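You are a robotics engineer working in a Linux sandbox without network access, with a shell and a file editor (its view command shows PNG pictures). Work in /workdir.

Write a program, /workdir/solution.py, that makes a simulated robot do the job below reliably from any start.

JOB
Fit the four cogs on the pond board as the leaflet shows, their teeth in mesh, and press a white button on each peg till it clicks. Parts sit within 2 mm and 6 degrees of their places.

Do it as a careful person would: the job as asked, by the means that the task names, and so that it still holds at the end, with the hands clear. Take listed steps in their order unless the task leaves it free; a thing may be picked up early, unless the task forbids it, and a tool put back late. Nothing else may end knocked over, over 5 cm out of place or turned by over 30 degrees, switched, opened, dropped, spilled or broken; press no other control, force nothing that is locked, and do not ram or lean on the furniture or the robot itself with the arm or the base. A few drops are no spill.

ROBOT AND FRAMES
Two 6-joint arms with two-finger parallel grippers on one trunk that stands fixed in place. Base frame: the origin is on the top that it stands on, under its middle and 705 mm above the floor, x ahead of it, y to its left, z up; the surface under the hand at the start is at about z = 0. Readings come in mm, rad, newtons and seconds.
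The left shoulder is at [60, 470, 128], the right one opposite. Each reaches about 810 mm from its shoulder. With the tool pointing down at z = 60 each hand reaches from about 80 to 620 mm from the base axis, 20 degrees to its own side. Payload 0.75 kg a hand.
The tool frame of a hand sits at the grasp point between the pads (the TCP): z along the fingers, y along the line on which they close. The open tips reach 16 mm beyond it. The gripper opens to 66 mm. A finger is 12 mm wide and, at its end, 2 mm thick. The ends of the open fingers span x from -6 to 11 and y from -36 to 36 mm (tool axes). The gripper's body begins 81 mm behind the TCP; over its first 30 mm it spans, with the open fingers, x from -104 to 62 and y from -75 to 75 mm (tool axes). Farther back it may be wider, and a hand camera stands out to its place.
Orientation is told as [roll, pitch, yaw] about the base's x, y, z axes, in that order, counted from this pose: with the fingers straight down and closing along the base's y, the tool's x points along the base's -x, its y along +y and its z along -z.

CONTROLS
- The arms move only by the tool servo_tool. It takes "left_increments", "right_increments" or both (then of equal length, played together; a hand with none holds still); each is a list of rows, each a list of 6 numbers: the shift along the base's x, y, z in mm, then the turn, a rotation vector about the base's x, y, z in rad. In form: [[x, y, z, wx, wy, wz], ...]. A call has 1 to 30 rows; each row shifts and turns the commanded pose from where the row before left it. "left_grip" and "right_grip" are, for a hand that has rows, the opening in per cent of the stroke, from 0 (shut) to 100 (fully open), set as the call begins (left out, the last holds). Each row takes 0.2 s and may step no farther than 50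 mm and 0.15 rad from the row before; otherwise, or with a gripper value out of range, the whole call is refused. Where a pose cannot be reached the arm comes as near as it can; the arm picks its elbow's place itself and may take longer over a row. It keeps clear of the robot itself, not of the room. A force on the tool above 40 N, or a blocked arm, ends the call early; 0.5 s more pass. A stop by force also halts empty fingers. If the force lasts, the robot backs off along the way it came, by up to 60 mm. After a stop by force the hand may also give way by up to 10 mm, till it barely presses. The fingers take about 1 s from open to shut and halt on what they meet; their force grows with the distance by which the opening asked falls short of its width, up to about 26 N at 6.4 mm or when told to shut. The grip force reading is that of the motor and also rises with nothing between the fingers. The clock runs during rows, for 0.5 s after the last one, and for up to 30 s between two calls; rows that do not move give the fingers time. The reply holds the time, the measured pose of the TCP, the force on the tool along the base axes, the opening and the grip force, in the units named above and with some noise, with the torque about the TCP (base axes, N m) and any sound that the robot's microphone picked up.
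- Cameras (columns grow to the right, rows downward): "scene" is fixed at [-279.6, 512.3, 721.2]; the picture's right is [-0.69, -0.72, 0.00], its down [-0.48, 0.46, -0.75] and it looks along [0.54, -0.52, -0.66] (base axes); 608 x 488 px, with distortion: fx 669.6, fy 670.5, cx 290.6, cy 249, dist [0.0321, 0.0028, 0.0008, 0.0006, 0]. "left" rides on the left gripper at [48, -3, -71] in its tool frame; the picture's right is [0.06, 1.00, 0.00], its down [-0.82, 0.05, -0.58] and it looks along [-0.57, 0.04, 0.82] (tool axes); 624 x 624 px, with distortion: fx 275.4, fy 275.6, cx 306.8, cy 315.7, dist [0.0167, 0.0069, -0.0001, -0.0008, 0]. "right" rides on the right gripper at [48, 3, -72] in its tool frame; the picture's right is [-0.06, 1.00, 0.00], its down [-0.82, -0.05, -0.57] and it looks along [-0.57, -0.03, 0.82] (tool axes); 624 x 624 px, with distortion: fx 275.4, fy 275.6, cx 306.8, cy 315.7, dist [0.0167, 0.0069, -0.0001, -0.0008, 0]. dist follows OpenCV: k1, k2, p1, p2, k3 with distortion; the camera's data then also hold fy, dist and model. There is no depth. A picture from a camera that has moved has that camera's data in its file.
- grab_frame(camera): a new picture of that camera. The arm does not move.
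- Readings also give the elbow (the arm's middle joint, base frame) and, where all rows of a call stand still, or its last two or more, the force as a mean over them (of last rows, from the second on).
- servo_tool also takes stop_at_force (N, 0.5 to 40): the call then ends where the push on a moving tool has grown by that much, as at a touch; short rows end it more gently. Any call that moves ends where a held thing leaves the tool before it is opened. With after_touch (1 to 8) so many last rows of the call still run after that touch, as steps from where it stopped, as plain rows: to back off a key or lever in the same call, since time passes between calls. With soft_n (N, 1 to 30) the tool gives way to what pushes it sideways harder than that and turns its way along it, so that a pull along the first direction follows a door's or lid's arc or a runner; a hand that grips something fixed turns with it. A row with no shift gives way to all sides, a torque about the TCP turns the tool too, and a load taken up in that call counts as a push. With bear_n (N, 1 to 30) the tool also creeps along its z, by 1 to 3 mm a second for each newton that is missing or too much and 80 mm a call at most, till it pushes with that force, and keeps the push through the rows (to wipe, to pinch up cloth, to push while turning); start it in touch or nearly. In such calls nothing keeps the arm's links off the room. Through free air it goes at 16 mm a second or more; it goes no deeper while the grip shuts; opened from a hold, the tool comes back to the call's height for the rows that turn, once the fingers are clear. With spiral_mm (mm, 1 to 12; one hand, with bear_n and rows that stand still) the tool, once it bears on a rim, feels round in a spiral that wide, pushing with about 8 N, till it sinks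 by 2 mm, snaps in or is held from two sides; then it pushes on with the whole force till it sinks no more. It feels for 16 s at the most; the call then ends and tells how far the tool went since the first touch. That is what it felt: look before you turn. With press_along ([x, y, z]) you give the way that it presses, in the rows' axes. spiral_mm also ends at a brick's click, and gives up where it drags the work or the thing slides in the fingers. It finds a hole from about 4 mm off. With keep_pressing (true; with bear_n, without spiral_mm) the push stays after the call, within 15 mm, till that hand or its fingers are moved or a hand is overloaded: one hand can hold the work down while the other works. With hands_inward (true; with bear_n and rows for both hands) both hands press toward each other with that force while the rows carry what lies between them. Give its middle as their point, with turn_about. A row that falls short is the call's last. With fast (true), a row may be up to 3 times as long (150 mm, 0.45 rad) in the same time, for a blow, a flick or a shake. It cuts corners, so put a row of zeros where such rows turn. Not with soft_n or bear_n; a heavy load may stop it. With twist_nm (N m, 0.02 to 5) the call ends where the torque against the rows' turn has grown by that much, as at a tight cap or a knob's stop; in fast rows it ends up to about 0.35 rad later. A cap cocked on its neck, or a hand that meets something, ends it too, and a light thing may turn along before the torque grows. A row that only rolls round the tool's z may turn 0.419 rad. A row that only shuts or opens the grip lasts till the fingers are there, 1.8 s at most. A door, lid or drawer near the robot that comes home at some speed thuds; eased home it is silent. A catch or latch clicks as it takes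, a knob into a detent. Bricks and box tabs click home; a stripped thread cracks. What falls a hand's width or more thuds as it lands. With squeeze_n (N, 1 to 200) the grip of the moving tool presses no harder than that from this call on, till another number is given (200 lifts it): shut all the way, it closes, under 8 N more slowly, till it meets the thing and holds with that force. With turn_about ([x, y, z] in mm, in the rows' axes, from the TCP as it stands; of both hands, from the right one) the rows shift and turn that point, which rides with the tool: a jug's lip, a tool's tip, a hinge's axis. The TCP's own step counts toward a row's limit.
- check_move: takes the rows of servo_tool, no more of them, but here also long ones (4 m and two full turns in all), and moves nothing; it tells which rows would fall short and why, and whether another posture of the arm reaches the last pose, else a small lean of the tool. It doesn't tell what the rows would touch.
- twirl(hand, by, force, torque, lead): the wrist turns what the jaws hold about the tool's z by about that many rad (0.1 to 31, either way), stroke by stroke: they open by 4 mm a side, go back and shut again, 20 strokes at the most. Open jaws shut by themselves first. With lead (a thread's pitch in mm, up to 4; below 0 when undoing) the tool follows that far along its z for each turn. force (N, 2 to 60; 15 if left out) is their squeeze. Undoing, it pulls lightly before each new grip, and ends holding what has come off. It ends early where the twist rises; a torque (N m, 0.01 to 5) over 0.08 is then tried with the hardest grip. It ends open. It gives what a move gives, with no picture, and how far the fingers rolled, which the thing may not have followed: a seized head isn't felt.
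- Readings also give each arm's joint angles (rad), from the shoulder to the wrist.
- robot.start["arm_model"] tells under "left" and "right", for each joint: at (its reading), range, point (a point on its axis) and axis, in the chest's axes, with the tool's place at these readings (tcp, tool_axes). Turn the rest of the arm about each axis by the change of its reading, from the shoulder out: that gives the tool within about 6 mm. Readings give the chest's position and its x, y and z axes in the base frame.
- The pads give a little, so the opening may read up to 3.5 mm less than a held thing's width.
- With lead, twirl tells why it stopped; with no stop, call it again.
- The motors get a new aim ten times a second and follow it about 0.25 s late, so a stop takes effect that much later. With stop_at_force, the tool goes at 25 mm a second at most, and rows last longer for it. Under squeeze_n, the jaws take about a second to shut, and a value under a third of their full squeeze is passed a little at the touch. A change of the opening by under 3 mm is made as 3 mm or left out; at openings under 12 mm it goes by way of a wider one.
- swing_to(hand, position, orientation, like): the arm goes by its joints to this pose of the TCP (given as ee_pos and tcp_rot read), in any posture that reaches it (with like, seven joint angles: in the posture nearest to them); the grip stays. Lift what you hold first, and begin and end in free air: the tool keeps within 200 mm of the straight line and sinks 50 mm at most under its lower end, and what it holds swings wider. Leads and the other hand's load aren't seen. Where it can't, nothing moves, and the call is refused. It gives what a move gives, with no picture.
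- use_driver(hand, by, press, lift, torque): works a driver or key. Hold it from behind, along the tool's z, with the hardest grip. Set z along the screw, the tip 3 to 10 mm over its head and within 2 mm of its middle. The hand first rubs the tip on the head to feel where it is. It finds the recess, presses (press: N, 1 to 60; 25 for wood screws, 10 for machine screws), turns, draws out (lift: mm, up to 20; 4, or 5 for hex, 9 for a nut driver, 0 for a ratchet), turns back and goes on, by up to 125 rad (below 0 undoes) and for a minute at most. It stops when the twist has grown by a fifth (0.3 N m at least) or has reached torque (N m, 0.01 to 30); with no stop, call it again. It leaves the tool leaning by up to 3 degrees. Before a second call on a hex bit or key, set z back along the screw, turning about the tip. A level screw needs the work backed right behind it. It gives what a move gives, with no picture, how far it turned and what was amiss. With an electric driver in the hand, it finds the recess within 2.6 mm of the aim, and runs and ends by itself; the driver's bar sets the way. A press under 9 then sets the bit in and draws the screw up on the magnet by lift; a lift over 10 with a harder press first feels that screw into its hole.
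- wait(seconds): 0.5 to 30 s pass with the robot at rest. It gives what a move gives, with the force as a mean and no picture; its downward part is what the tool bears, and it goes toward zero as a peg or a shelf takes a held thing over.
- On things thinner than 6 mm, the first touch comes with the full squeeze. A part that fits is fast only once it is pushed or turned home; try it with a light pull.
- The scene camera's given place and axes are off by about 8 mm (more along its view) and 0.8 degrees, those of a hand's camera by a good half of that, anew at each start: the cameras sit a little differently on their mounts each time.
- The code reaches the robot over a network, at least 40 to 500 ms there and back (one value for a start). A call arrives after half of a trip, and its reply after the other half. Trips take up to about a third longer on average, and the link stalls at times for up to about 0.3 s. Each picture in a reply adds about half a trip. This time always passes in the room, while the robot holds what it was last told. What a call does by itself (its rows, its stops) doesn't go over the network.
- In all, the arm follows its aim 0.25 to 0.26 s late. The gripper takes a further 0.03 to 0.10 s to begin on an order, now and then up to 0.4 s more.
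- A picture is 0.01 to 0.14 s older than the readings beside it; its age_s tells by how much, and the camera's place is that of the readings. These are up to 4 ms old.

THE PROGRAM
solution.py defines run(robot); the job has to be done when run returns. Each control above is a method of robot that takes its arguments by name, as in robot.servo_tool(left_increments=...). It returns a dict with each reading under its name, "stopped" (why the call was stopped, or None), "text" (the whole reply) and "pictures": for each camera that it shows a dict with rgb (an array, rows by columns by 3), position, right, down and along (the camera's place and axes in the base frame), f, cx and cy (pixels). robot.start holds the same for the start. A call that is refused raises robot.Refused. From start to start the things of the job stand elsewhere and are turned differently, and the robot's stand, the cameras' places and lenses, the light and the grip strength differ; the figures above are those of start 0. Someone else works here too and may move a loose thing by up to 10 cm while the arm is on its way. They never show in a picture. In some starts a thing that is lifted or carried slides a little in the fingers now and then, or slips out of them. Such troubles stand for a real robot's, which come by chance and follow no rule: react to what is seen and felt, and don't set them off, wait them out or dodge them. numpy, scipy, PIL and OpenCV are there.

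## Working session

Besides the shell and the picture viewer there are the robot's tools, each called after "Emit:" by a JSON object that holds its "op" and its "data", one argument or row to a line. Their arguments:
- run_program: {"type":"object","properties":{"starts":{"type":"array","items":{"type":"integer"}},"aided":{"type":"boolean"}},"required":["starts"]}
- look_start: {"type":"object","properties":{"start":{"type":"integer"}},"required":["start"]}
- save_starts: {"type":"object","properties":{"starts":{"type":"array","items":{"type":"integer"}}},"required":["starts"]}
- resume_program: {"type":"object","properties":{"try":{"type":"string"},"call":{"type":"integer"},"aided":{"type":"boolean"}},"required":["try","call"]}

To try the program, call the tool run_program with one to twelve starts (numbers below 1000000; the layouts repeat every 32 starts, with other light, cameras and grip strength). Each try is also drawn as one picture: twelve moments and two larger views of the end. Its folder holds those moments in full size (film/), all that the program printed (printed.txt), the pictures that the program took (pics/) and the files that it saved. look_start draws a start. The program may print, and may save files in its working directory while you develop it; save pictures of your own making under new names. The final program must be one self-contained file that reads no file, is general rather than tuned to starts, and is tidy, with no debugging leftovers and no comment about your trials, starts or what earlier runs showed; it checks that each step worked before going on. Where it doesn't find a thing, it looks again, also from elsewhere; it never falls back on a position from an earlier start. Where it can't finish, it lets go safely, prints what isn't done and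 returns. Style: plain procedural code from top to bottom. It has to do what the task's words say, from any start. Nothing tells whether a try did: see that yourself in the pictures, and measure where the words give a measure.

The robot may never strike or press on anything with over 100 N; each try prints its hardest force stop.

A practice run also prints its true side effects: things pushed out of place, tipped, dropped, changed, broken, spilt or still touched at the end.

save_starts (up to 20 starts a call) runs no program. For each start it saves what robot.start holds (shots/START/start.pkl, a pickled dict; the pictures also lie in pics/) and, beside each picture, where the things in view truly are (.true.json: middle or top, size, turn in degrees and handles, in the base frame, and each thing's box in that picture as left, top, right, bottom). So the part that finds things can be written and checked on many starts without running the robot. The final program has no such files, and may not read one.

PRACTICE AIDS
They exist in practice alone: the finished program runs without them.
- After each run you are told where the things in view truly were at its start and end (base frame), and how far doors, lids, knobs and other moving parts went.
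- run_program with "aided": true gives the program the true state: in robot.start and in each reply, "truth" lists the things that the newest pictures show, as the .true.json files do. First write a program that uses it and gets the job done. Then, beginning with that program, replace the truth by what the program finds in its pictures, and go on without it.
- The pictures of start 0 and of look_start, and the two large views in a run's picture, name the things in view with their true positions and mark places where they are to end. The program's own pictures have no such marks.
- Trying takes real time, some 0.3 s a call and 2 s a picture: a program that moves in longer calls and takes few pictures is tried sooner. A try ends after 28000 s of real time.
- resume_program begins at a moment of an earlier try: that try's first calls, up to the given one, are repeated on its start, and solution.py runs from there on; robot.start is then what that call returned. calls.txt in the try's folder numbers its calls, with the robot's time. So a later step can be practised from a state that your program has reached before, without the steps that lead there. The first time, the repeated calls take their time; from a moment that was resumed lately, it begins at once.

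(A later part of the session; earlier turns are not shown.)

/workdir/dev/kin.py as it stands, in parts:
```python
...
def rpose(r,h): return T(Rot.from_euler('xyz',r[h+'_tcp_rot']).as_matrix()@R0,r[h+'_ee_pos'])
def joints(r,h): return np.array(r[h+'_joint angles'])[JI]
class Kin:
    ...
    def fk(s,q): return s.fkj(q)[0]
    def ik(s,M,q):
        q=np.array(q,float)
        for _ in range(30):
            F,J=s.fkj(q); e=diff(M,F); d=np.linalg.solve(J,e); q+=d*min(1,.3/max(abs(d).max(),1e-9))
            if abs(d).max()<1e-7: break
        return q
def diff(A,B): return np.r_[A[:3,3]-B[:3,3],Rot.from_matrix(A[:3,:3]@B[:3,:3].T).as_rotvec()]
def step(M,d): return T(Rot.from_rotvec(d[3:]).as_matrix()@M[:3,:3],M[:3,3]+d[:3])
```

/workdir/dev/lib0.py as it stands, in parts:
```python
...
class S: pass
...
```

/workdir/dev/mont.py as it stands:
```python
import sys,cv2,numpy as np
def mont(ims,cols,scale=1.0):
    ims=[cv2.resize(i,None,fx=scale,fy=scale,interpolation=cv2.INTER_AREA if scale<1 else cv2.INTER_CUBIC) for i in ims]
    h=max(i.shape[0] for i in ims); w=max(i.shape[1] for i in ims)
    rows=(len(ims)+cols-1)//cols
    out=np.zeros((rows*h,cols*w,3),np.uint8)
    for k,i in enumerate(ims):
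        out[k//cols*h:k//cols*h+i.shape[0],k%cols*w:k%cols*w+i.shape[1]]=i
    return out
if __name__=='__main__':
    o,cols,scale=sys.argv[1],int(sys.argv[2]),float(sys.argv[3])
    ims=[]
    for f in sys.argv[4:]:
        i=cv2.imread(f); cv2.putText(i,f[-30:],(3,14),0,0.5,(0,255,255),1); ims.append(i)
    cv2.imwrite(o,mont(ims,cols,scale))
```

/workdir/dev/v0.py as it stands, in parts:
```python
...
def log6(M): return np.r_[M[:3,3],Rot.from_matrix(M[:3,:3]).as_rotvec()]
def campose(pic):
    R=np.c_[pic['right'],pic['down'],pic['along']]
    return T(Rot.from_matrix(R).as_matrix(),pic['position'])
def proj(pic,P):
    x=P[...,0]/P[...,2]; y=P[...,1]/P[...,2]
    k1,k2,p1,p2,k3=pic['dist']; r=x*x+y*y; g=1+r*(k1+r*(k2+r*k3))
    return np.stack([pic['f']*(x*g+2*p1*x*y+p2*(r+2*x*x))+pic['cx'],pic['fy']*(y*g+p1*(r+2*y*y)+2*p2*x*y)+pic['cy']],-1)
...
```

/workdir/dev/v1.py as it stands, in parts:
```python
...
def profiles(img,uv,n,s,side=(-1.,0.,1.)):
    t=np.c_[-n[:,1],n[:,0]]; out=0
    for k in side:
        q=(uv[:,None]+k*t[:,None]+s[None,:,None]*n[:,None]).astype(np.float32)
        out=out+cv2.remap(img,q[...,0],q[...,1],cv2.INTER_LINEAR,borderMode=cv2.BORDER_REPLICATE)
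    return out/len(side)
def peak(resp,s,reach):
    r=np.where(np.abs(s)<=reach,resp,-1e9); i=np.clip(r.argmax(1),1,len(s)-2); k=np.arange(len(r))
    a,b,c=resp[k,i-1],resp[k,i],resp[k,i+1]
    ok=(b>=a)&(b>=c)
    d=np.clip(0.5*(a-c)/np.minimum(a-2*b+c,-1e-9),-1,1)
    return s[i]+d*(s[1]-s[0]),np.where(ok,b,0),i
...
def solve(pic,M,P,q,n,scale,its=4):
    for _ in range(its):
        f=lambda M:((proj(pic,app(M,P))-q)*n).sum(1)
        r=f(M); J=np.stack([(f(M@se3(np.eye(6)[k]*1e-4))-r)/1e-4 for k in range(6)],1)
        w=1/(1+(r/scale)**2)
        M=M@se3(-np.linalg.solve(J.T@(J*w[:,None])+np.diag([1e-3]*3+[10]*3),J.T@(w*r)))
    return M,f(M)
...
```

```bash
cd /workdir; cat > dev/a3.py <<'E'
import sys; sys.path.insert(0,'dev')
from v2 import *
from scipy.optimize import least_squares
for run in sys.argv[1:]:
    st,D,Wb=pickle.load(open(run+'/D.pkl','rb'))
    for h in D:
        K=Kin(st,h); X0=inv(rpose(st,h))@campose(st['pictures'][h])
        print(run,h,'X0',X0[:3,3], 'model vs read', diff(K.M0,rpose(st,h)))
        Q=[K.ik(C@inv(X0),q) for q,Tr,C,M,n in D[h]]
        def res(x):
            X=X0@se3(x[6:12]); W=step(Wb,np.r_[x[12:14],0,0,0,x[14]])
            out=[]
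            for q,d in zip(Q,D[h]):
                e=diff(W@inv(d[3])@inv(X),K.fk(q+x[:6])); out.append(e*[1,1,1,200,200,200])
            return np.r_[np.ravel(out),x[:6]/.1,x[6:9]/8,x[9:12]/.02,x[12:14]/.5,x[14]/.01]
        s=least_squares(res,np.zeros(15),x_scale='jac'); r=s.fun[:6*len(Q)].reshape(-1,6)/[1,1,1,200,200,200]; r[:,3:]*=57.3
        print(' dq',np.degrees(s.x[:6]).round(2),'dX',s.x[6:9].round(1),np.degrees(s.x[9:12]).round(2),'rms',r.std(0).round(2))
        if h=='left' and run.endswith('0'):
            for q,d,e in zip(Q,D[h],r): print('  ',((q-d[0])*1000).round(1),e.round(2))
E
python3 dev/a3.py runs/005_start0 runs/005_start1 | sed 's/  */ /g'
```

```text
runs/005_start0 left X0 [ 48.094 -3.295 -71.49 ] model vs read [ 0. 0.1 0.1 0.001 -0.001 0.001]
 dq [-0.3 -0.12 0.74 1.29 -0.94 -3.34] dX [-3.2 0.1 2.8] [0.67 0.01 0.23] rms [0.24 0.24 0.15 0.07 0.03 0.03]
 [-1. 2.9 -3.8 0.6 -1.3 -0.9] [-0.05 0.29 -0.12 0. 0.01 -0.02]
 [ 0.3 -1.5 3.9 -0.1 -1.4 -2.2] [-0.02 -0.26 -0.3 -0.01 0.01 -0. ]
 [-0.3 -0.2 0.6 2.7 -2.2 -1.9] [ 0.63 0.15 -0.03 0.06 0.01 -0.04]
 [-0.7 -0.3 1.8 0.1 -1.6 -1.7] [-0.15 -0.21 -0.07 -0.04 0.07 -0.05]
 [-0.3 -0.7 0.6 1.8 -0.6 1.8] [-0.38 0.07 -0.09 -0.1 -0.01 0.08]
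 [-0.2 -1.3 2.2 -0.8 -1.5 -2.1] [ 0.24 0.32 -0.19 0.07 -0.01 0.12]
 [ 0.3 2.2 -1.4 3.6 1.3 -2.5] [-0.1 0.52 -0.11 -0.16 -0.07 0.02]
 [ 1.5 -4.9 10.1 -0.7 -7.5 -3.6] [-0.12 -0.57 0.34 0.04 0.01 0.06]
 [-0.9 4. -5. 3.4 4.6 -4. ] [ 0.1 0.33 -0.01 -0.15 -0.05 0.04]
 [ 0.5 -4.7 6.5 1.3 -2.1 -0.7] [-0.09 -0.13 0.09 -0.02 0.08 0.02]
 [-0.4 -0.4 1.9 1.7 -1.1 -1.6] [-0.31 -0.21 0.18 -0.02 -0.02 -0.02]
 [-2. 0.4 -1.1 0.7 -0.7 -2.5] [-0.52 -0.24 -0.09 0.03 -0. -0.02]
 [ 0.7 -2.1 2.1 -1.9 -3.2 2.7] [-0.29 -0.1 0.21 -0.03 0.03 -0.01]
 [ 1.1 0.7 3. 1. -1.9 1.1] [ 0.54 0.33 -0.08 0.06 -0.07 0.07]
 [-0.3 -0.2 -0.7 1.2 -0.6 -3.4] [ 0.5 0.76 -0.42 -0.23 -0.09 -0.04]
 [ 0.8 2.3 -0.5 -0. -0.6 0.7] [ 0.15 0.03 0.12 0. -0. -0.01]
 [-0.4 1.2 -2.1 0.9 0.7 -1. ] [-0.07 0.12 -0.05 0.02 0.05 -0.01]
 [-0.4 1.6 -0.7 0.8 0.8 -1. ] [-0.17 0.13 -0.05 0.01 0.03 -0.01]
 [-0.6 0.5 -1.5 0.9 0.5 -1.3] [ 0.24 0.12 0.21 0.02 0.02 -0.01]
 [-2.3 0.9 -0.5 0.9 -1.4 -3.4] [-0.26 -0.09 0.07 0.06 0. -0.01]
 [-1. 0.9 0.2 0.9 -1.4 -2.2] [-0.03 0.11 0.27 0.07 0. -0. ]
 [-0.3 -0.2 1.9 0.8 -1.4 -0.4] [ 0.18 -0.23 -0.02 0.03 0. -0.01]
 [-0.2 0.7 -1.2 0.5 -0.4 -1.1] [ 0.14 0.08 -0.05 0.02 0.01 -0.01]
 [-0.3 1. 0.3 0.5 -0.5 -1.1] [ 0.11 0.08 0.01 0.02 -0. -0. ]
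 [ 0.4 0.7 1.1 0.6 -1. -2.2] [ 0.08 -0.08 -0. 0.05 0.01 0.02]
 [ 0.3 0.7 1. 0.8 -1.3 -2. ] [ 0.11 -0.07 0.02 0.04 -0.01 -0. ]
 [-1.5 1.1 2.2 0.7 -2.1 -1.5] [-0.03 -0.08 0.13 0.04 0.01 -0.02]
 [ 0.1 1.4 -1.2 0.8 -0.5 -1. ] [ 0.02 0.06 0.03 0.05 -0.02 0. ]
 [-1.1 -0. 0.7 0.7 -1.9 -1.7] [-0. -0.35 0.11 0.06 -0.01 -0.02]
 [-1. 1.2 0.2 0.7 -1.7 -1.4] [-0.21 -0.02 0.13 0.02 0.01 -0. ]
 [-0.3 -0.2 1.1 1.1 -0.2 -0.8] [ 0.01 -0.21 -0.17 0.02 -0.01 -0. ]
 [-0.6 -0.2 1.2 1. -1.8 -1.1] [-0.17 -0.14 -0.02 0.01 -0.01 -0. ]
 [ 0.5 2. -1.1 1. -0.1 -2.3] [-0.18 0. -0.09 -0.01 0.01 -0.01]
 [-1.4 1.5 -1.4 1. -0.4 -2.2] [-0.24 0.04 -0.13 -0.03 -0.03 -0. ]
 [-0.2 0.6 0.1 1. -1.3 -1.8] [-0.06 -0.15 -0.06 -0.02 0.03 -0.02]
 [-1.4 0.5 0.5 1.3 -1.2 -2.9] [ 0.1 -0.08 -0.01 0.02 -0.01 -0.01]
 [-0.6 1.1 -0.1 1.2 -1.3 -0.8] [-0.05 0.11 0.13 0.01 -0. -0.02]
runs/005_start0 right X0 [ 48.108 3.403 -72.507] model vs read [0. 0.2 0.1 0. 0. 0. ]
 dq [ 0.02 -0.33 1. 0.11 -1.54 -1.45] dX [-2.6 -0.4 -3. ] [-0.08 0.33 0.22] rms [0.33 0.36 0.27 0.11 0.09 0.06]
runs/005_start1 left X0 [ 48. -2.801 -71.287] model vs read [-0.1 -0.2 -0. 0.001 0.001 -0. ]
 dq [ 0.62 -0.79 1.21 0.38 -2.58 -1.17] dX [ 3.2 -2.5 0.3] [ 0.09 -0.2 -0.15] rms [0.23 0.33 0.2 0.05 0.05 0.02]
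runs/005_start1 right X0 [ 47.05 3.336 -72.025] model vs read [ 0.3 0. -0.1 -0. -0.001 0.001]
 dq [-0.16 0.32 0.01 0.48 0.3 -0.47] dX [-0.8 -0.3 -0.9] [0.28 0.07 0.04] rms [0.24 0.21 0.17 0.06 0.07 0.03]
```

```bash
cd /workdir; cat > dev/a4.py <<'E'
import sys; sys.path.insert(0,'dev')
from kin import *
def series(run,h):
    L=pickle.load(open(run+'/log.pkl','rb')); st=L[0][2]
    K=Kin(st,h); C=rpose(st,h); qc=joints(st,h); qp=qc.copy(); out=[]
    for name,kw,r in L[1:]:
        if name=='servo_tool' and h+'_increments' in kw:
            prev=qc
            for row in kw[h+'_increments']: C=step(C,np.array(row)); prev=qc; qc=K.ik(C,qc)
            q=joints(r,h); out.append((q,qc,q-qp,qc-prev)); qp=q
    return [np.array(a) for a in zip(*out)]
for run in sys.argv[1:]:
    for h in('left','right'):
        q,c,dq,dc=series(run,h); print(run,h)
        for j in range(6):
            k=(abs(dq[:,j])>.008)&(dq[:,j]*dc[:,j]>0); k[:2]=False
            A=np.c_[np.ones(k.sum()),np.sign(dq[k,j]),q[k,1]-q[k,1].mean()]; y=(c-q)[k,j]*1000
            x=np.linalg.lstsq(A,y,rcond=None)[0]; print('  ',j,k.sum(),'m,w,slope',x.round(1),'rms',(y-A@x).std().round(1))
E
python3 dev/a4.py runs/005_start0 runs/005_start1
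```

```text
runs/005_start0 left
   0 42 m,w,slope [-3.8  2.6 -0.9] rms 2.8
   1 34 m,w,slope [ -1.3  22.4 -14.4] rms 3.3
   2 72 m,w,slope [-20.8  10.  -43.8] rms 4.1
   3 43 m,w,slope [ 7.1  4.  -2.8] rms 4.0
   4 63 m,w,slope [ 9.8  6.  39.7] rms 4.4
   5 52 m,w,slope [-6.9  5.   2.1] rms 3.4
runs/005_start0 right
   0 36 m,w,slope [ 1.   2.9 16.5] rms 3.0
   1 34 m,w,slope [-4.  24.4  0.3] rms 3.3
   2 78 m,w,slope [ -5.    9.3 -39.1] rms 5.5
   3 46 m,w,slope [3.4 3.1 5.6] rms 7.6
   4 70 m,w,slope [ 0.4  4.7 16. ] rms 5.0
   5 51 m,w,slope [ 0.2  3.3 -5.9] rms 4.5
runs/005_start1 left
   0 42 m,w,slope [-2.9  2.6 -0.6] rms 2.9
   1 33 m,w,slope [-7.2 22.  -8.7] rms 4.5
   2 75 m,w,slope [-12.7   9.8 -41.4] rms 6.5
   3 44 m,w,slope [7.5 3.5 1.8] rms 4.1
   4 62 m,w,slope [ 4.9  5.6 28.2] rms 6.1
   5 51 m,w,slope [-5.2  4.8 -2.7] rms 4.0
runs/005_start1 right
   0 38 m,w,slope [ 2.9  2.1 17.6] rms 2.7
   1 36 m,w,slope [ -4.7  22.5 -18.4] rms 5.2
   2 85 m,w,slope [ -3.5   9.  -39.7] rms 8.8
   3 45 m,w,slope [ 3.   3.4 -5.1] rms 7.9
   4 71 m,w,slope [ 0.7  4.8 22.7] rms 6.9
   5 51 m,w,slope [2.8 3.4 4.9] rms 4.6
```

```bash
cd /workdir; python3 - <<'E'
import sys; sys.path.insert(0,'dev')
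from v2 import *
from mont import mont
L=pickle.load(open('runs/004_start2/log.pkl','rb'))
im=lambda k: (255*(L[k][2]['pictures'][L[k][1]]['rgb'][:,:,::-1]/255.)**.5).astype(np.uint8)
cv2.imwrite('view/a.png',mont([im(k)[220:370,150:470] for k in [31,33,34,35]],2,3))
st=pickle.load(open('shots/2/start.pkl','rb'))
for h in('left','right'):
    pic=st['pictures'][h]; X=inv(rpose(st,h))@campose(pic)
    print(h,proj(pic,app(inv(X),[[x,y,16] for y in(-33,33) for x in (11,6,-6)])).round(0).tolist())
Xs={h:[] for h in('left','right')}
for s in range(32):
    st=pickle.load(open(f'shots/{s}/start.pkl','rb'))
    for h in Xs: Xs[h].append(log6(inv(rpose(st,h))@campose(st['pictures'][h])))
for h in Xs: print(h,np.mean(Xs[h],0).round(4).tolist(),np.std(Xs[h],0).round(4).tolist())
print({(st['pictures'][h]['f'],st['pictures'][h]['cx']) for s in range(32) for h in Xs for st in [pickle.load(open(f'shots/{s}/start.pkl','rb'))]})
E
```

```text
left [[211.0, 251.0], [213.0, 265.0], [217.0, 295.0], [407.0, 262.0], [403.0, 276.0], [395.0, 304.0]]
right [[208.0, 261.0], [211.0, 274.0], [220.0, 303.0], [401.0, 250.0], [399.0, 264.0], [395.0, 294.0]]
left [47.6648, -2.8792, -71.3426, -0.4902, -0.4616, 1.4595] [0.4713, 0.4731, 0.1427, 0.0012, 0.0012, 0.0013]
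right [47.5243, 3.1127, -72.5157, -0.4687, -0.4981, 1.5746] [0.5657, 0.5675, 0.2101, 0.0011, 0.0011, 0.001]
{(275.4, 306.8)}
```

View /workdir/view/a.png

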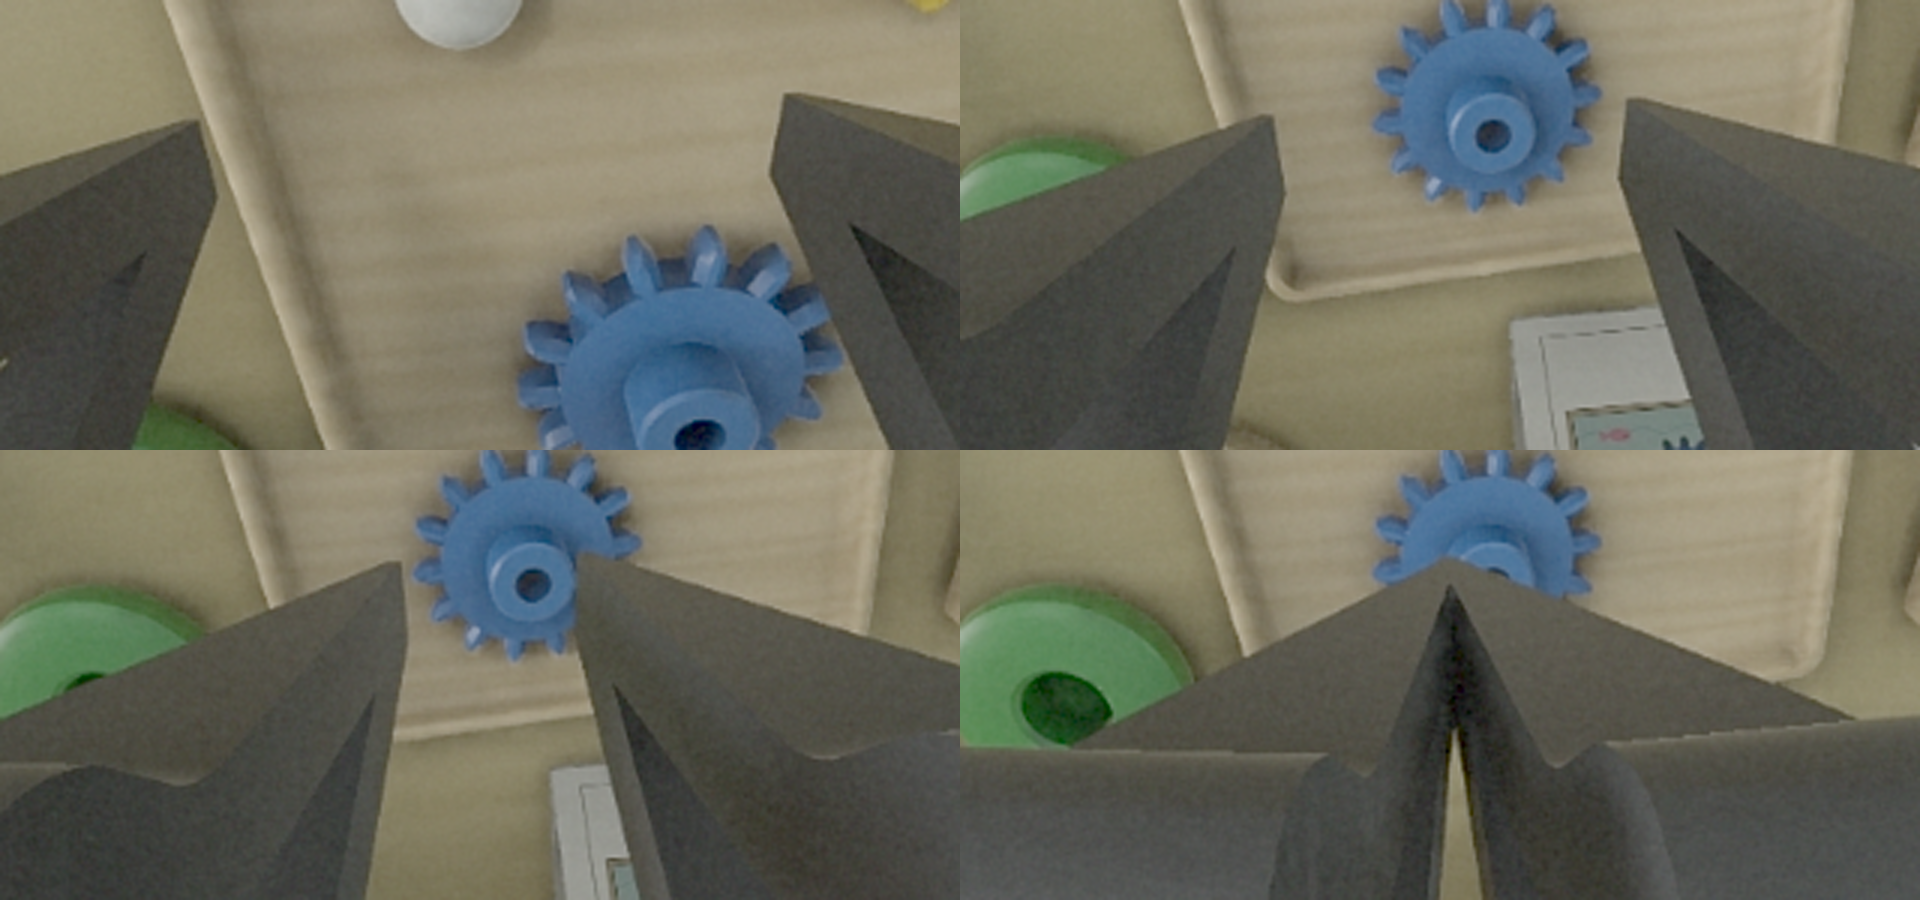

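```bash
cd /workdir; cat > dev/f1.py <<'E'
import sys; sys.path.insert(0,'dev')
from v2 import *
from mont import mont
from scipy.optimize import least_squares
from scipy.sparse import lil_matrix
X0={'left':se3(np.array([47.66,-2.9,-71.35,-0.4902,-0.4616,1.4595])),'right':se3(np.array([47.55,3.1,-72.5,-0.4687,-0.4981,1.5746]))}
def fpts(x,w):
    A,Bc,C,D,E=x[0:3],x[3:6],np.r_[x[6:8],-2],np.r_[x[8:10],x[2]-1],np.r_[x[10:12],2]
    P=[];Tn=[]
    for sg in(-1,1):
        for a,b,n in((E,D,14),(A,Bc,8),(Bc,C,14)):
            t=np.linspace(.15,.85,n)[:,None]; p=(a+t*(b-a)+[0,w/2,0])*[1,sg,1]; P.append(p); Tn.append(np.tile((b-a)*[1,sg,1]*sg/np.linalg.norm(b-a),(n,1)))
    return np.vstack(P),np.vstack(Tn)
def uvn(pic,M,P,Tn):
    uv=proj(pic,app(M,P)); t=proj(pic,app(M,P+.1*Tn))-uv; n=np.c_[-t[:,1],t[:,0]]; return uv,n/np.linalg.norm(n,axis=1)[:,None]
def meas(pic,M,x,w,reach,shift=None):
    P,Tn=fpts(x,w); uv,n=uvn(pic,M,P,Tn); g=np.log(pic['rgb'].astype(np.float32).mean(2)+15)
    if shift:
        g1=cv2.GaussianBlur(g,(0,0),1.2); S=np.stack(np.meshgrid(np.arange(-30,31),np.arange(-30,31)),-1).reshape(-1,1,2)
        for half in(slice(0,36),slice(36,72)):
            v=[cv2.remap(g1,*(uv[half]+S+k*n[half]).astype(np.float32).transpose(2,0,1),cv2.INTER_LINEAR) for k in(2.5,-2.5)]
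            uv[half]+=S[np.clip(v[0]-v[1],-.3,.3).sum(1).argmax(),0]
    s=np.arange(-reach-5,reach+5.1,.5); pr=profiles(pic['rgb'].astype(np.float32).mean(2),uv,n,s)
    d,st,i=peak(gaussian_filter1d(pr,2,axis=1,order=1),s,reach); ok=st>1.5
    return np.flatnonzero(ok),(uv+d[:,None]*n)[ok],n[ok]
V=[]
for s in range(32):
    st=pickle.load(open(f'shots/{s}/start.pkl','rb'))
    for h in X0: V.append((st['pictures'][h],h,66.,len(V)))
L=pickle.load(open('runs/004_start2/log.pkl','rb'))
for k,w in((31,66),(33,39.6),(34,19.8)): V.append((L[k][2]['pictures']['right'],'right',w,5))
x=np.array([11,0,16,2,0,16,-3,0,11,1.5,15,10.]); dX=np.zeros((64,6))
for rnd in range(5):
    O=[meas(p,inv(X0[h]@se3(dX[j])),x,w,[6,4,3,2,2][rnd],rnd<2) for p,h,w,j in V]
    def res(z):
        d=z[12:].reshape(64,6)
        return np.concatenate([((proj(p,app(inv(X0[h]@se3(d[j])),fpts(z[:12],w)[0][o[0]]))-o[1])*o[2]).sum(1) for (p,h,w,j),o in zip(V,O)]+[(d/[8,8,8,.015,.015,.015]).ravel()*.8,[(z[1]-0)*30,z[4]*30]])
    n=sum(len(o[0]) for o in O); sp=lil_matrix((n+384+2,396)); sp[:,:12]=1; a=0
    for v,o in zip(V,O): sp[a:a+len(o[0]),12+6*v[3]:18+6*v[3]]=1; a+=len(o[0])
    for k in range(384): sp[n+k,12+k]=1
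    from scipy.optimize._numdiff import approx_derivative
    z=np.r_[x,dX.ravel()]
    for it in range(5):
        r=res(z); J=approx_derivative(res,z,method='2-point',abs_step=1e-5,sparsity=sp).toarray(); w=np.ones(len(r)); w[:n]=1/(1+(r[:n]/[3,1.5,.7,.4,.4][rnd])**2)
        z=z-np.linalg.solve(J.T@(J*w[:,None])+1e-3*np.eye(396),J.T@(w*r))
    x=z[:12]; dX=z[12:].reshape(64,6); print(np.median(abs(r[:n])),x.round(2).tolist(),'\n  mean',dX[0::2].mean(0),dX[1::2].mean(0),'std',dX.std(0))
print([len(o[0]) for o in O]); print(dX[:4]); print([ (X0[h][:3,:3]@dX[j,:3]).round(1) for j,h in enumerate(['left','right']*2)])
ims=[]
for (p,h,w,j),o in list(zip(V,O))[::6]:
    im=cv2.resize(cv2.convertScaleAbs(p['rgb'][220:350,150:470,::-1],alpha=1.6),None,fx=2,fy=2)
    for q in proj(p,app(inv(X0[h]@se3(dX[j])),fpts(x,w)[0])): cv2.circle(im,(int((q[0]-150+.25)*2),int((q[1]-220+.25)*2)),1,(0,0,255),-1)
    ims.append(im)
cv2.imwrite('view/a.png',mont(ims,3))
E
python3 dev/f1.py
```

```text
0.23549848217076708 [6.6, -0.01, 23.69, -1.14, 0.01, 23.52, -10.11, 1.84, 8.4, 6.63, 11.89, 32.25] 
  mean [ 0.954 -4.055  6.131  0.005 -0.014  0.008] [ 0.448 -4.907  6.671 -0.005 -0.007  0.002] std [3.243 3.527 4.416 0.017 0.02  0.016]
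0.3418647957652512 [-7.39, -0.0, 23.03, -1.12, 0.05, 21.31, -10.63, 2.94, 10.33, -11.29, 7.16, 40.38] 
  mean [-0.343 -4.739  6.993  0.002 -0.006  0.002] [-0.191 -4.195  5.695 -0.    -0.002  0.001] std [4.268 3.82  5.274 0.015 0.022 0.026]
0.17580882605921522 [-18.11, -0.0, 17.27, -0.98, 0.01, 14.55, -6.49, 1.42, 13.14, -22.3, 15.0, -19.55] 
  mean [-1.05   0.001  0.133  0.001  0.001  0.   ] [-0.41   0.574 -1.039 -0.001  0.     0.001] std [3.209 3.176 5.421 0.004 0.003 0.008]
0.07476884534749541 [-18.87, -0.0, 17.38, -0.94, 0.0, 15.48, -7.22, 1.74, 13.56, -23.47, 15.34, -19.12] 
  mean [-0.911 -0.414  0.589  0.    -0.     0.001] [-0.343  0.354 -0.567 -0.    -0.    -0.   ] std [3.068 3.172 5.096 0.002 0.002 0.003]
0.07477336385401734 [5.8, 0.0, 14.67, -1.0, 0.0, 15.29, -7.26, 1.75, 14.4, -24.15, 15.34, -18.94] 
  mean [-0.877 -0.42   0.623  0.    -0.001  0.001] [-0.363  0.387 -0.58  -0.    -0.     0.   ] std [3.061 3.133 4.956 0.002 0.002 0.003]
[28, 29, 28, 30, 35, 32, 39, 28, 29, 28, 42, 28, 39, 28, 23, 34, 26, 33, 37, 30, 28, 28, 36, 41, 28, 38, 29, 34, 31, 35, 35, 30, 27, 29, 37, 36, 50, 29, 31, 29, 31, 28, 33, 26, 30, 30, 33, 32, 27, 28, 28, 31, 27, 28, 27, 26, 32, 28, 32, 29, 25, 36, 23, 35, 28, 28, 31]
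[[-3.231  0.366  0.481  0.002  0.     0.002]
 [-2.306 -0.793 -3.148 -0.001  0.001  0.002]
 [ 2.762 -1.917 -1.916  0.001 -0.    -0.002]
 [-0.579 -1.95  -0.324  0.002  0.    -0.003]]
[array([-0.8, -3.2,  0.2]), array([ 2.6, -2.2, -2.1]), array([ 2.8,  2.6, -0.5]), array([ 1.8, -0.5,  0.9])]
```

View /workdir/view/a.png

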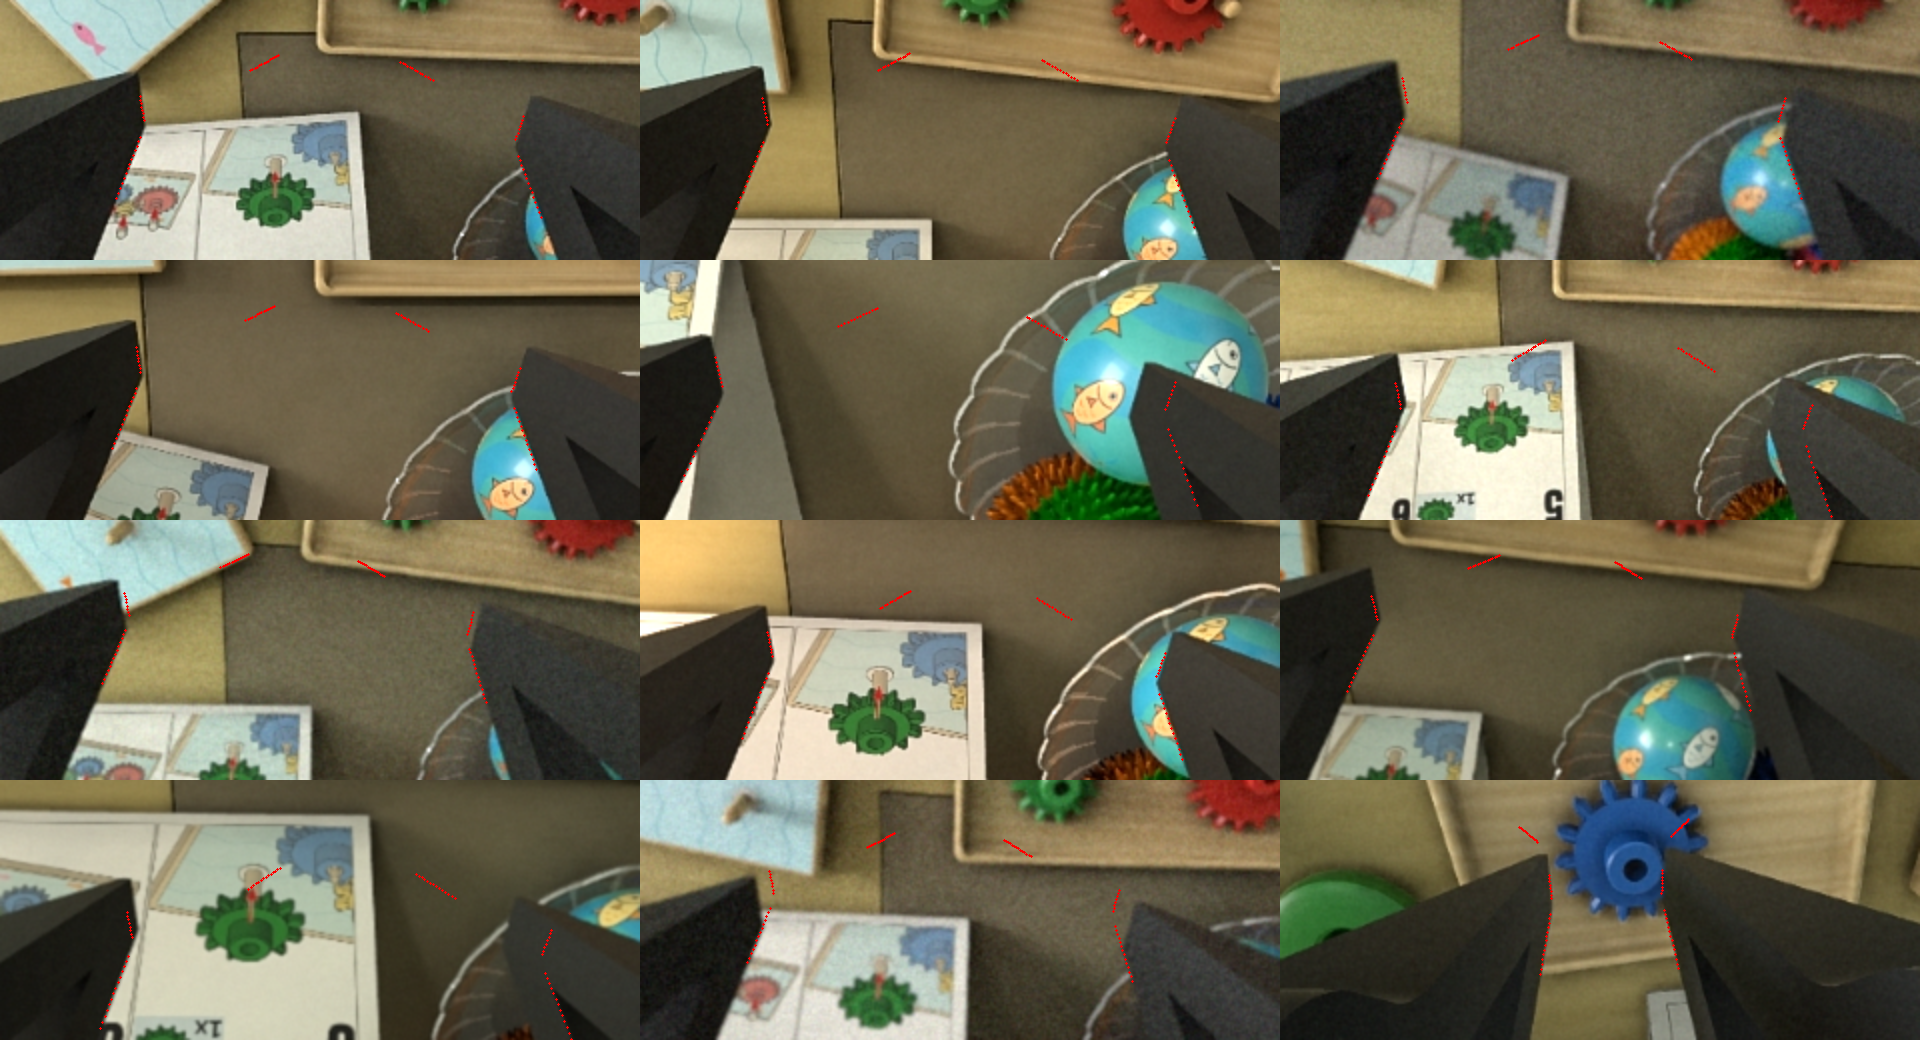

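```bash
cd /workdir; python3 - <<'E'
import re
s=open('dev/f1.py').read()
s=s.replace("A,Bc,C,D,E=x[0:3],x[3:6],np.r_[x[6:8],-2],np.r_[x[8:10],x[2]-1],np.r_[x[10:12],2]","A,Bc,C,E=x[0:3],x[3:6],np.r_[x[6:8],-2],np.r_[x[10:12],-5]; D=A")
s=s.replace("x=np.array([11,0,16,2,0,16,-3,0,11,1.5,15,10.]); dX=np.zeros((64,6))","""x=np.array([10,0,16,1,0,16,-6,1.5,0,0,17,11.]); dX=np.zeros((64,6)); xi=x.copy()
print(proj(V[64][0],app(inv(X0['right']),fpts(x,66)[0]))[[0,13,14,21,22,35]])""")
s=s.replace("[(z[1]-0)*30,z[4]*30]])","[(z[1]-0)*30,z[4]*30],(z[:12]-xi)/3])").replace("n+384+2,","n+384+14,")
s=s.replace("rnd<2)","rnd<3)").replace("[6,4,3,2,2][rnd]","[8,5,4,3,2,2][rnd]").replace("range(5):\n    O","range(6):\n    O").replace("[3,1.5,.7,.4,.4]","[4,2,1.5,.7,.4,.4]")
s=s.replace("[::6]:","[1::6]:")
open('dev/f1.py','w').write(s)
E
python3 dev/f1.py
```

```text
[[151.197 270.617]
 [200.261 263.381]
 [209.811 265.733]
 [214.439 281.852]
 [213.452 291.43 ]
 [203.495 323.638]]
0.2714083885439599 [9.99, 0.01, 23.73, -0.12, 0.01, 23.1, -9.49, 2.36, 0.0, 0.0, 15.5, 29.73] 
  mean [ 1.043 -4.812  5.684  0.007 -0.015  0.006] [-0.283 -5.776  5.818 -0.005 -0.002  0.003] std [4.026 3.599 4.683 0.024 0.023 0.017]
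0.33353413240512986 [9.93, -0.01, 22.93, 0.05, 0.03, 21.82, -8.99, 2.64, 0.0, 0.0, 14.26, 15.96] 
  mean [-0.515 -4.817  5.624  0.007 -0.003  0.004] [-0.813 -5.462  4.947 -0.005  0.003 -0.001] std [4.089 3.643 5.429 0.023 0.019 0.023]
0.11302017006326351 [10.11, 0.03, 18.21, -0.35, 0.0, 18.18, -7.17, 1.77, 0.0, 0.0, 14.43, 11.58] 
  mean [-0.986 -2.631  1.851  0.     0.003 -0.005] [ 0.003 -2.193  1.901  0.    -0.004  0.001] std [3.478 3.672 4.96  0.008 0.009 0.012]
0.08968641163115376 [10.1, 0.02, 15.38, -0.39, 0.01, 15.44, -6.4, 1.6, 0.0, 0.0, 13.89, 9.7] 
  mean [-0.924 -1.029 -0.368  0.     0.003 -0.006] [-0.183 -0.507 -0.429  0.    -0.002  0.001] std [3.303 3.316 4.944 0.004 0.006 0.012]
0.08243030932685748 [10.1, 0.02, 15.48, -0.4, 0.0, 15.54, -6.31, 1.55, 0.0, 0.0, 13.78, 10.25] 
  mean [-0.897 -1.127 -0.268  0.     0.002 -0.006] [-0.204 -0.555 -0.33   0.    -0.002  0.001] std [3.225 3.318 4.94  0.004 0.005 0.012]
0.08213129890183049 [10.11, 0.02, 15.54, -0.39, 0.0, 15.59, -6.35, 1.56, 0.0, 0.0, 13.77, 10.35] 
  mean [-0.901 -1.175 -0.215  0.     0.002 -0.006] [-0.202 -0.589 -0.289  0.001 -0.002  0.001] std [3.223 3.32  4.942 0.003 0.005 0.012]
[71, 72, 67, 72, 67, 68, 62, 66, 66, 70, 58, 72, 56, 72, 62, 72, 55, 72, 69, 71, 69, 72, 54, 72, 67, 71, 61, 72, 51, 62, 62, 72, 61, 67, 69, 64, 69, 72, 67, 72, 72, 72, 72, 68, 55, 68, 62, 70, 42, 72, 67, 70, 67, 72, 62, 71, 66, 72, 72, 68, 61, 72, 61, 72, 69, 71, 70]
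[[-3.695 -0.055  0.67   0.007  0.005 -0.001]
 [-2.213 -0.081 -4.748 -0.002  0.     0.005]
 [ 1.985 -1.413 -3.491 -0.002  0.006 -0.013]
 [-0.356  0.167 -3.091  0.003 -0.002 -0.003]]
[array([-0.6, -3.7,  0.6]), array([ 2.9, -2. , -3.8]), array([ 3.3,  1.8, -2. ]), array([ 1.7, -0.3, -2.6])]
```

View /workdir/view/a.png

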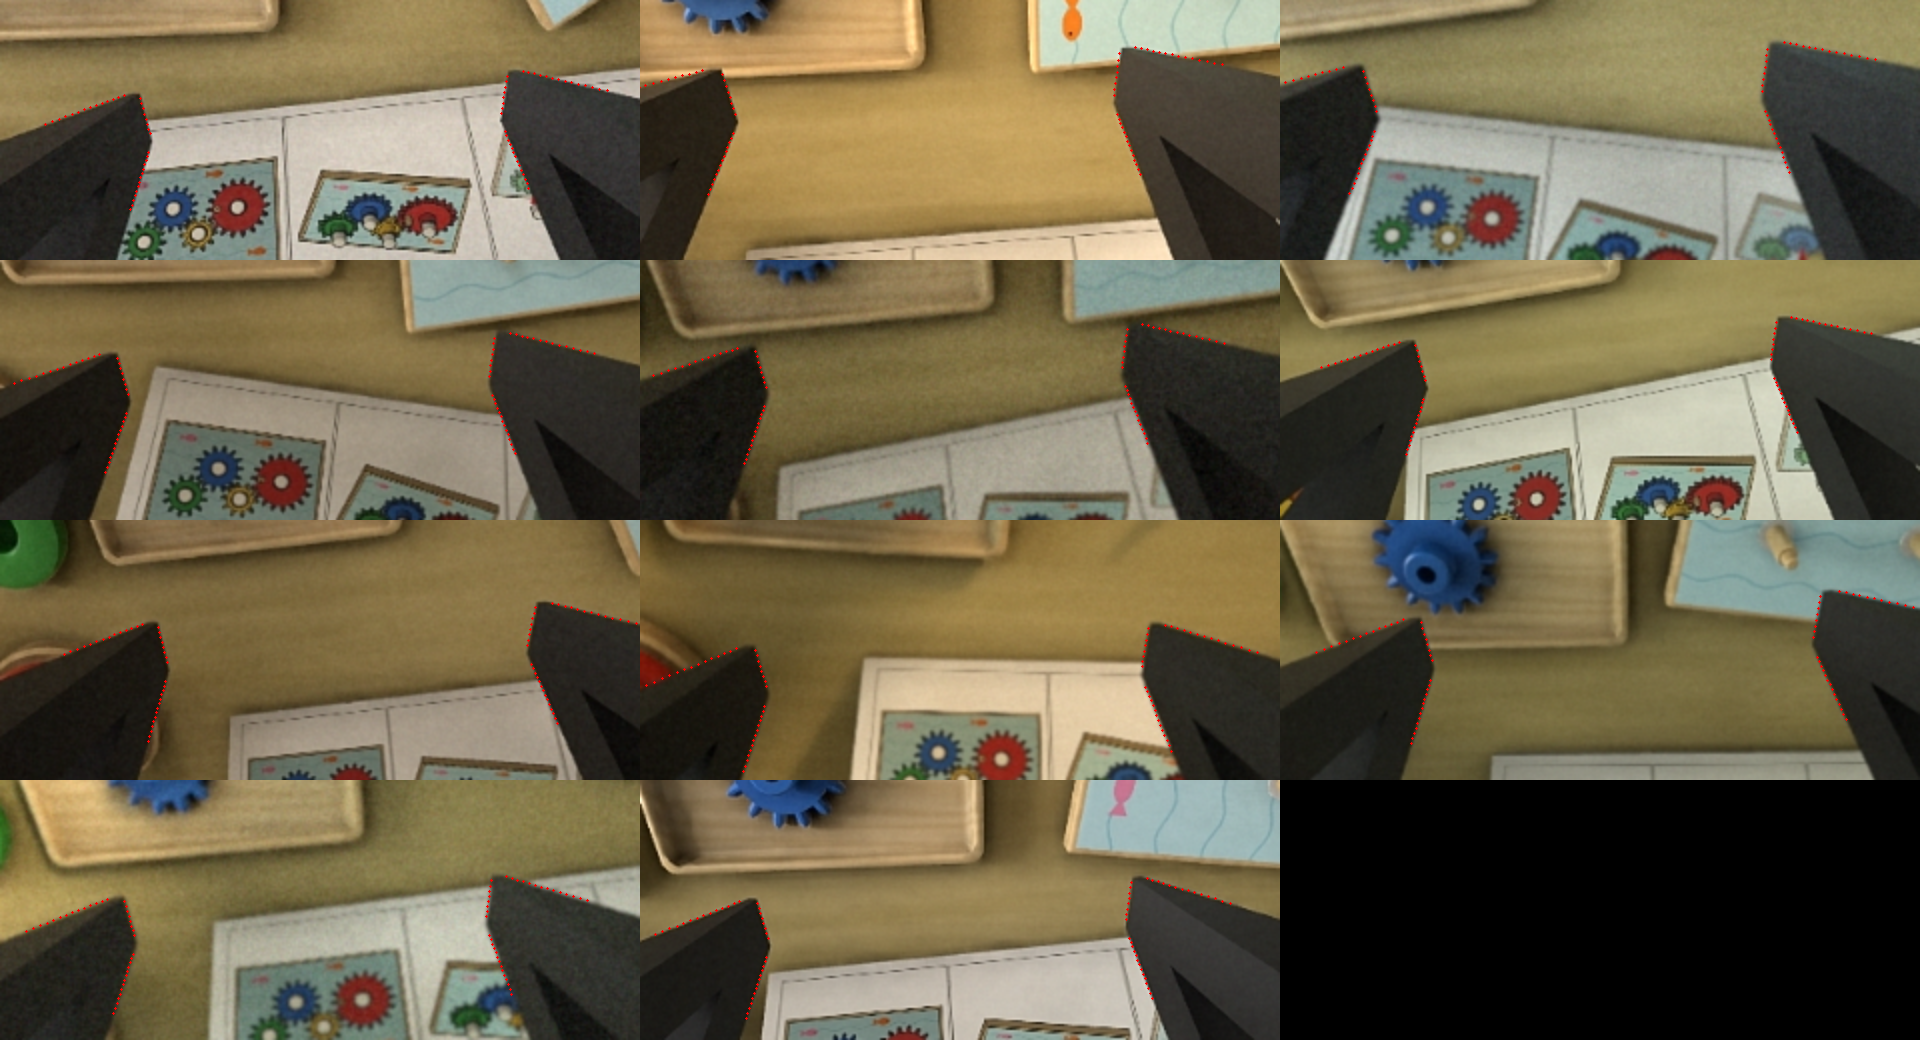

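```bash
cd /workdir; python3 - <<'E'
import sys; sys.path.insert(0,'dev')
from v2 import *
from mont import mont
L=pickle.load(open('runs/004_start2/log.pkl','rb'))
im=lambda k: (255*(L[k][2]['pictures'][L[k][1]]['rgb'][:,:,::-1]/255.)**.55).astype(np.uint8)
cv2.imwrite('view/a.png',mont([im(16)[130:280,190:390],im(16)[100:250,0:200],im(32)[140:290,380:580],im(32)[180:330,220:420],im(19)[170:320,90:290],im(14)[60:210,220:420]],3,3.2))
E
```

```text
(no output)
```

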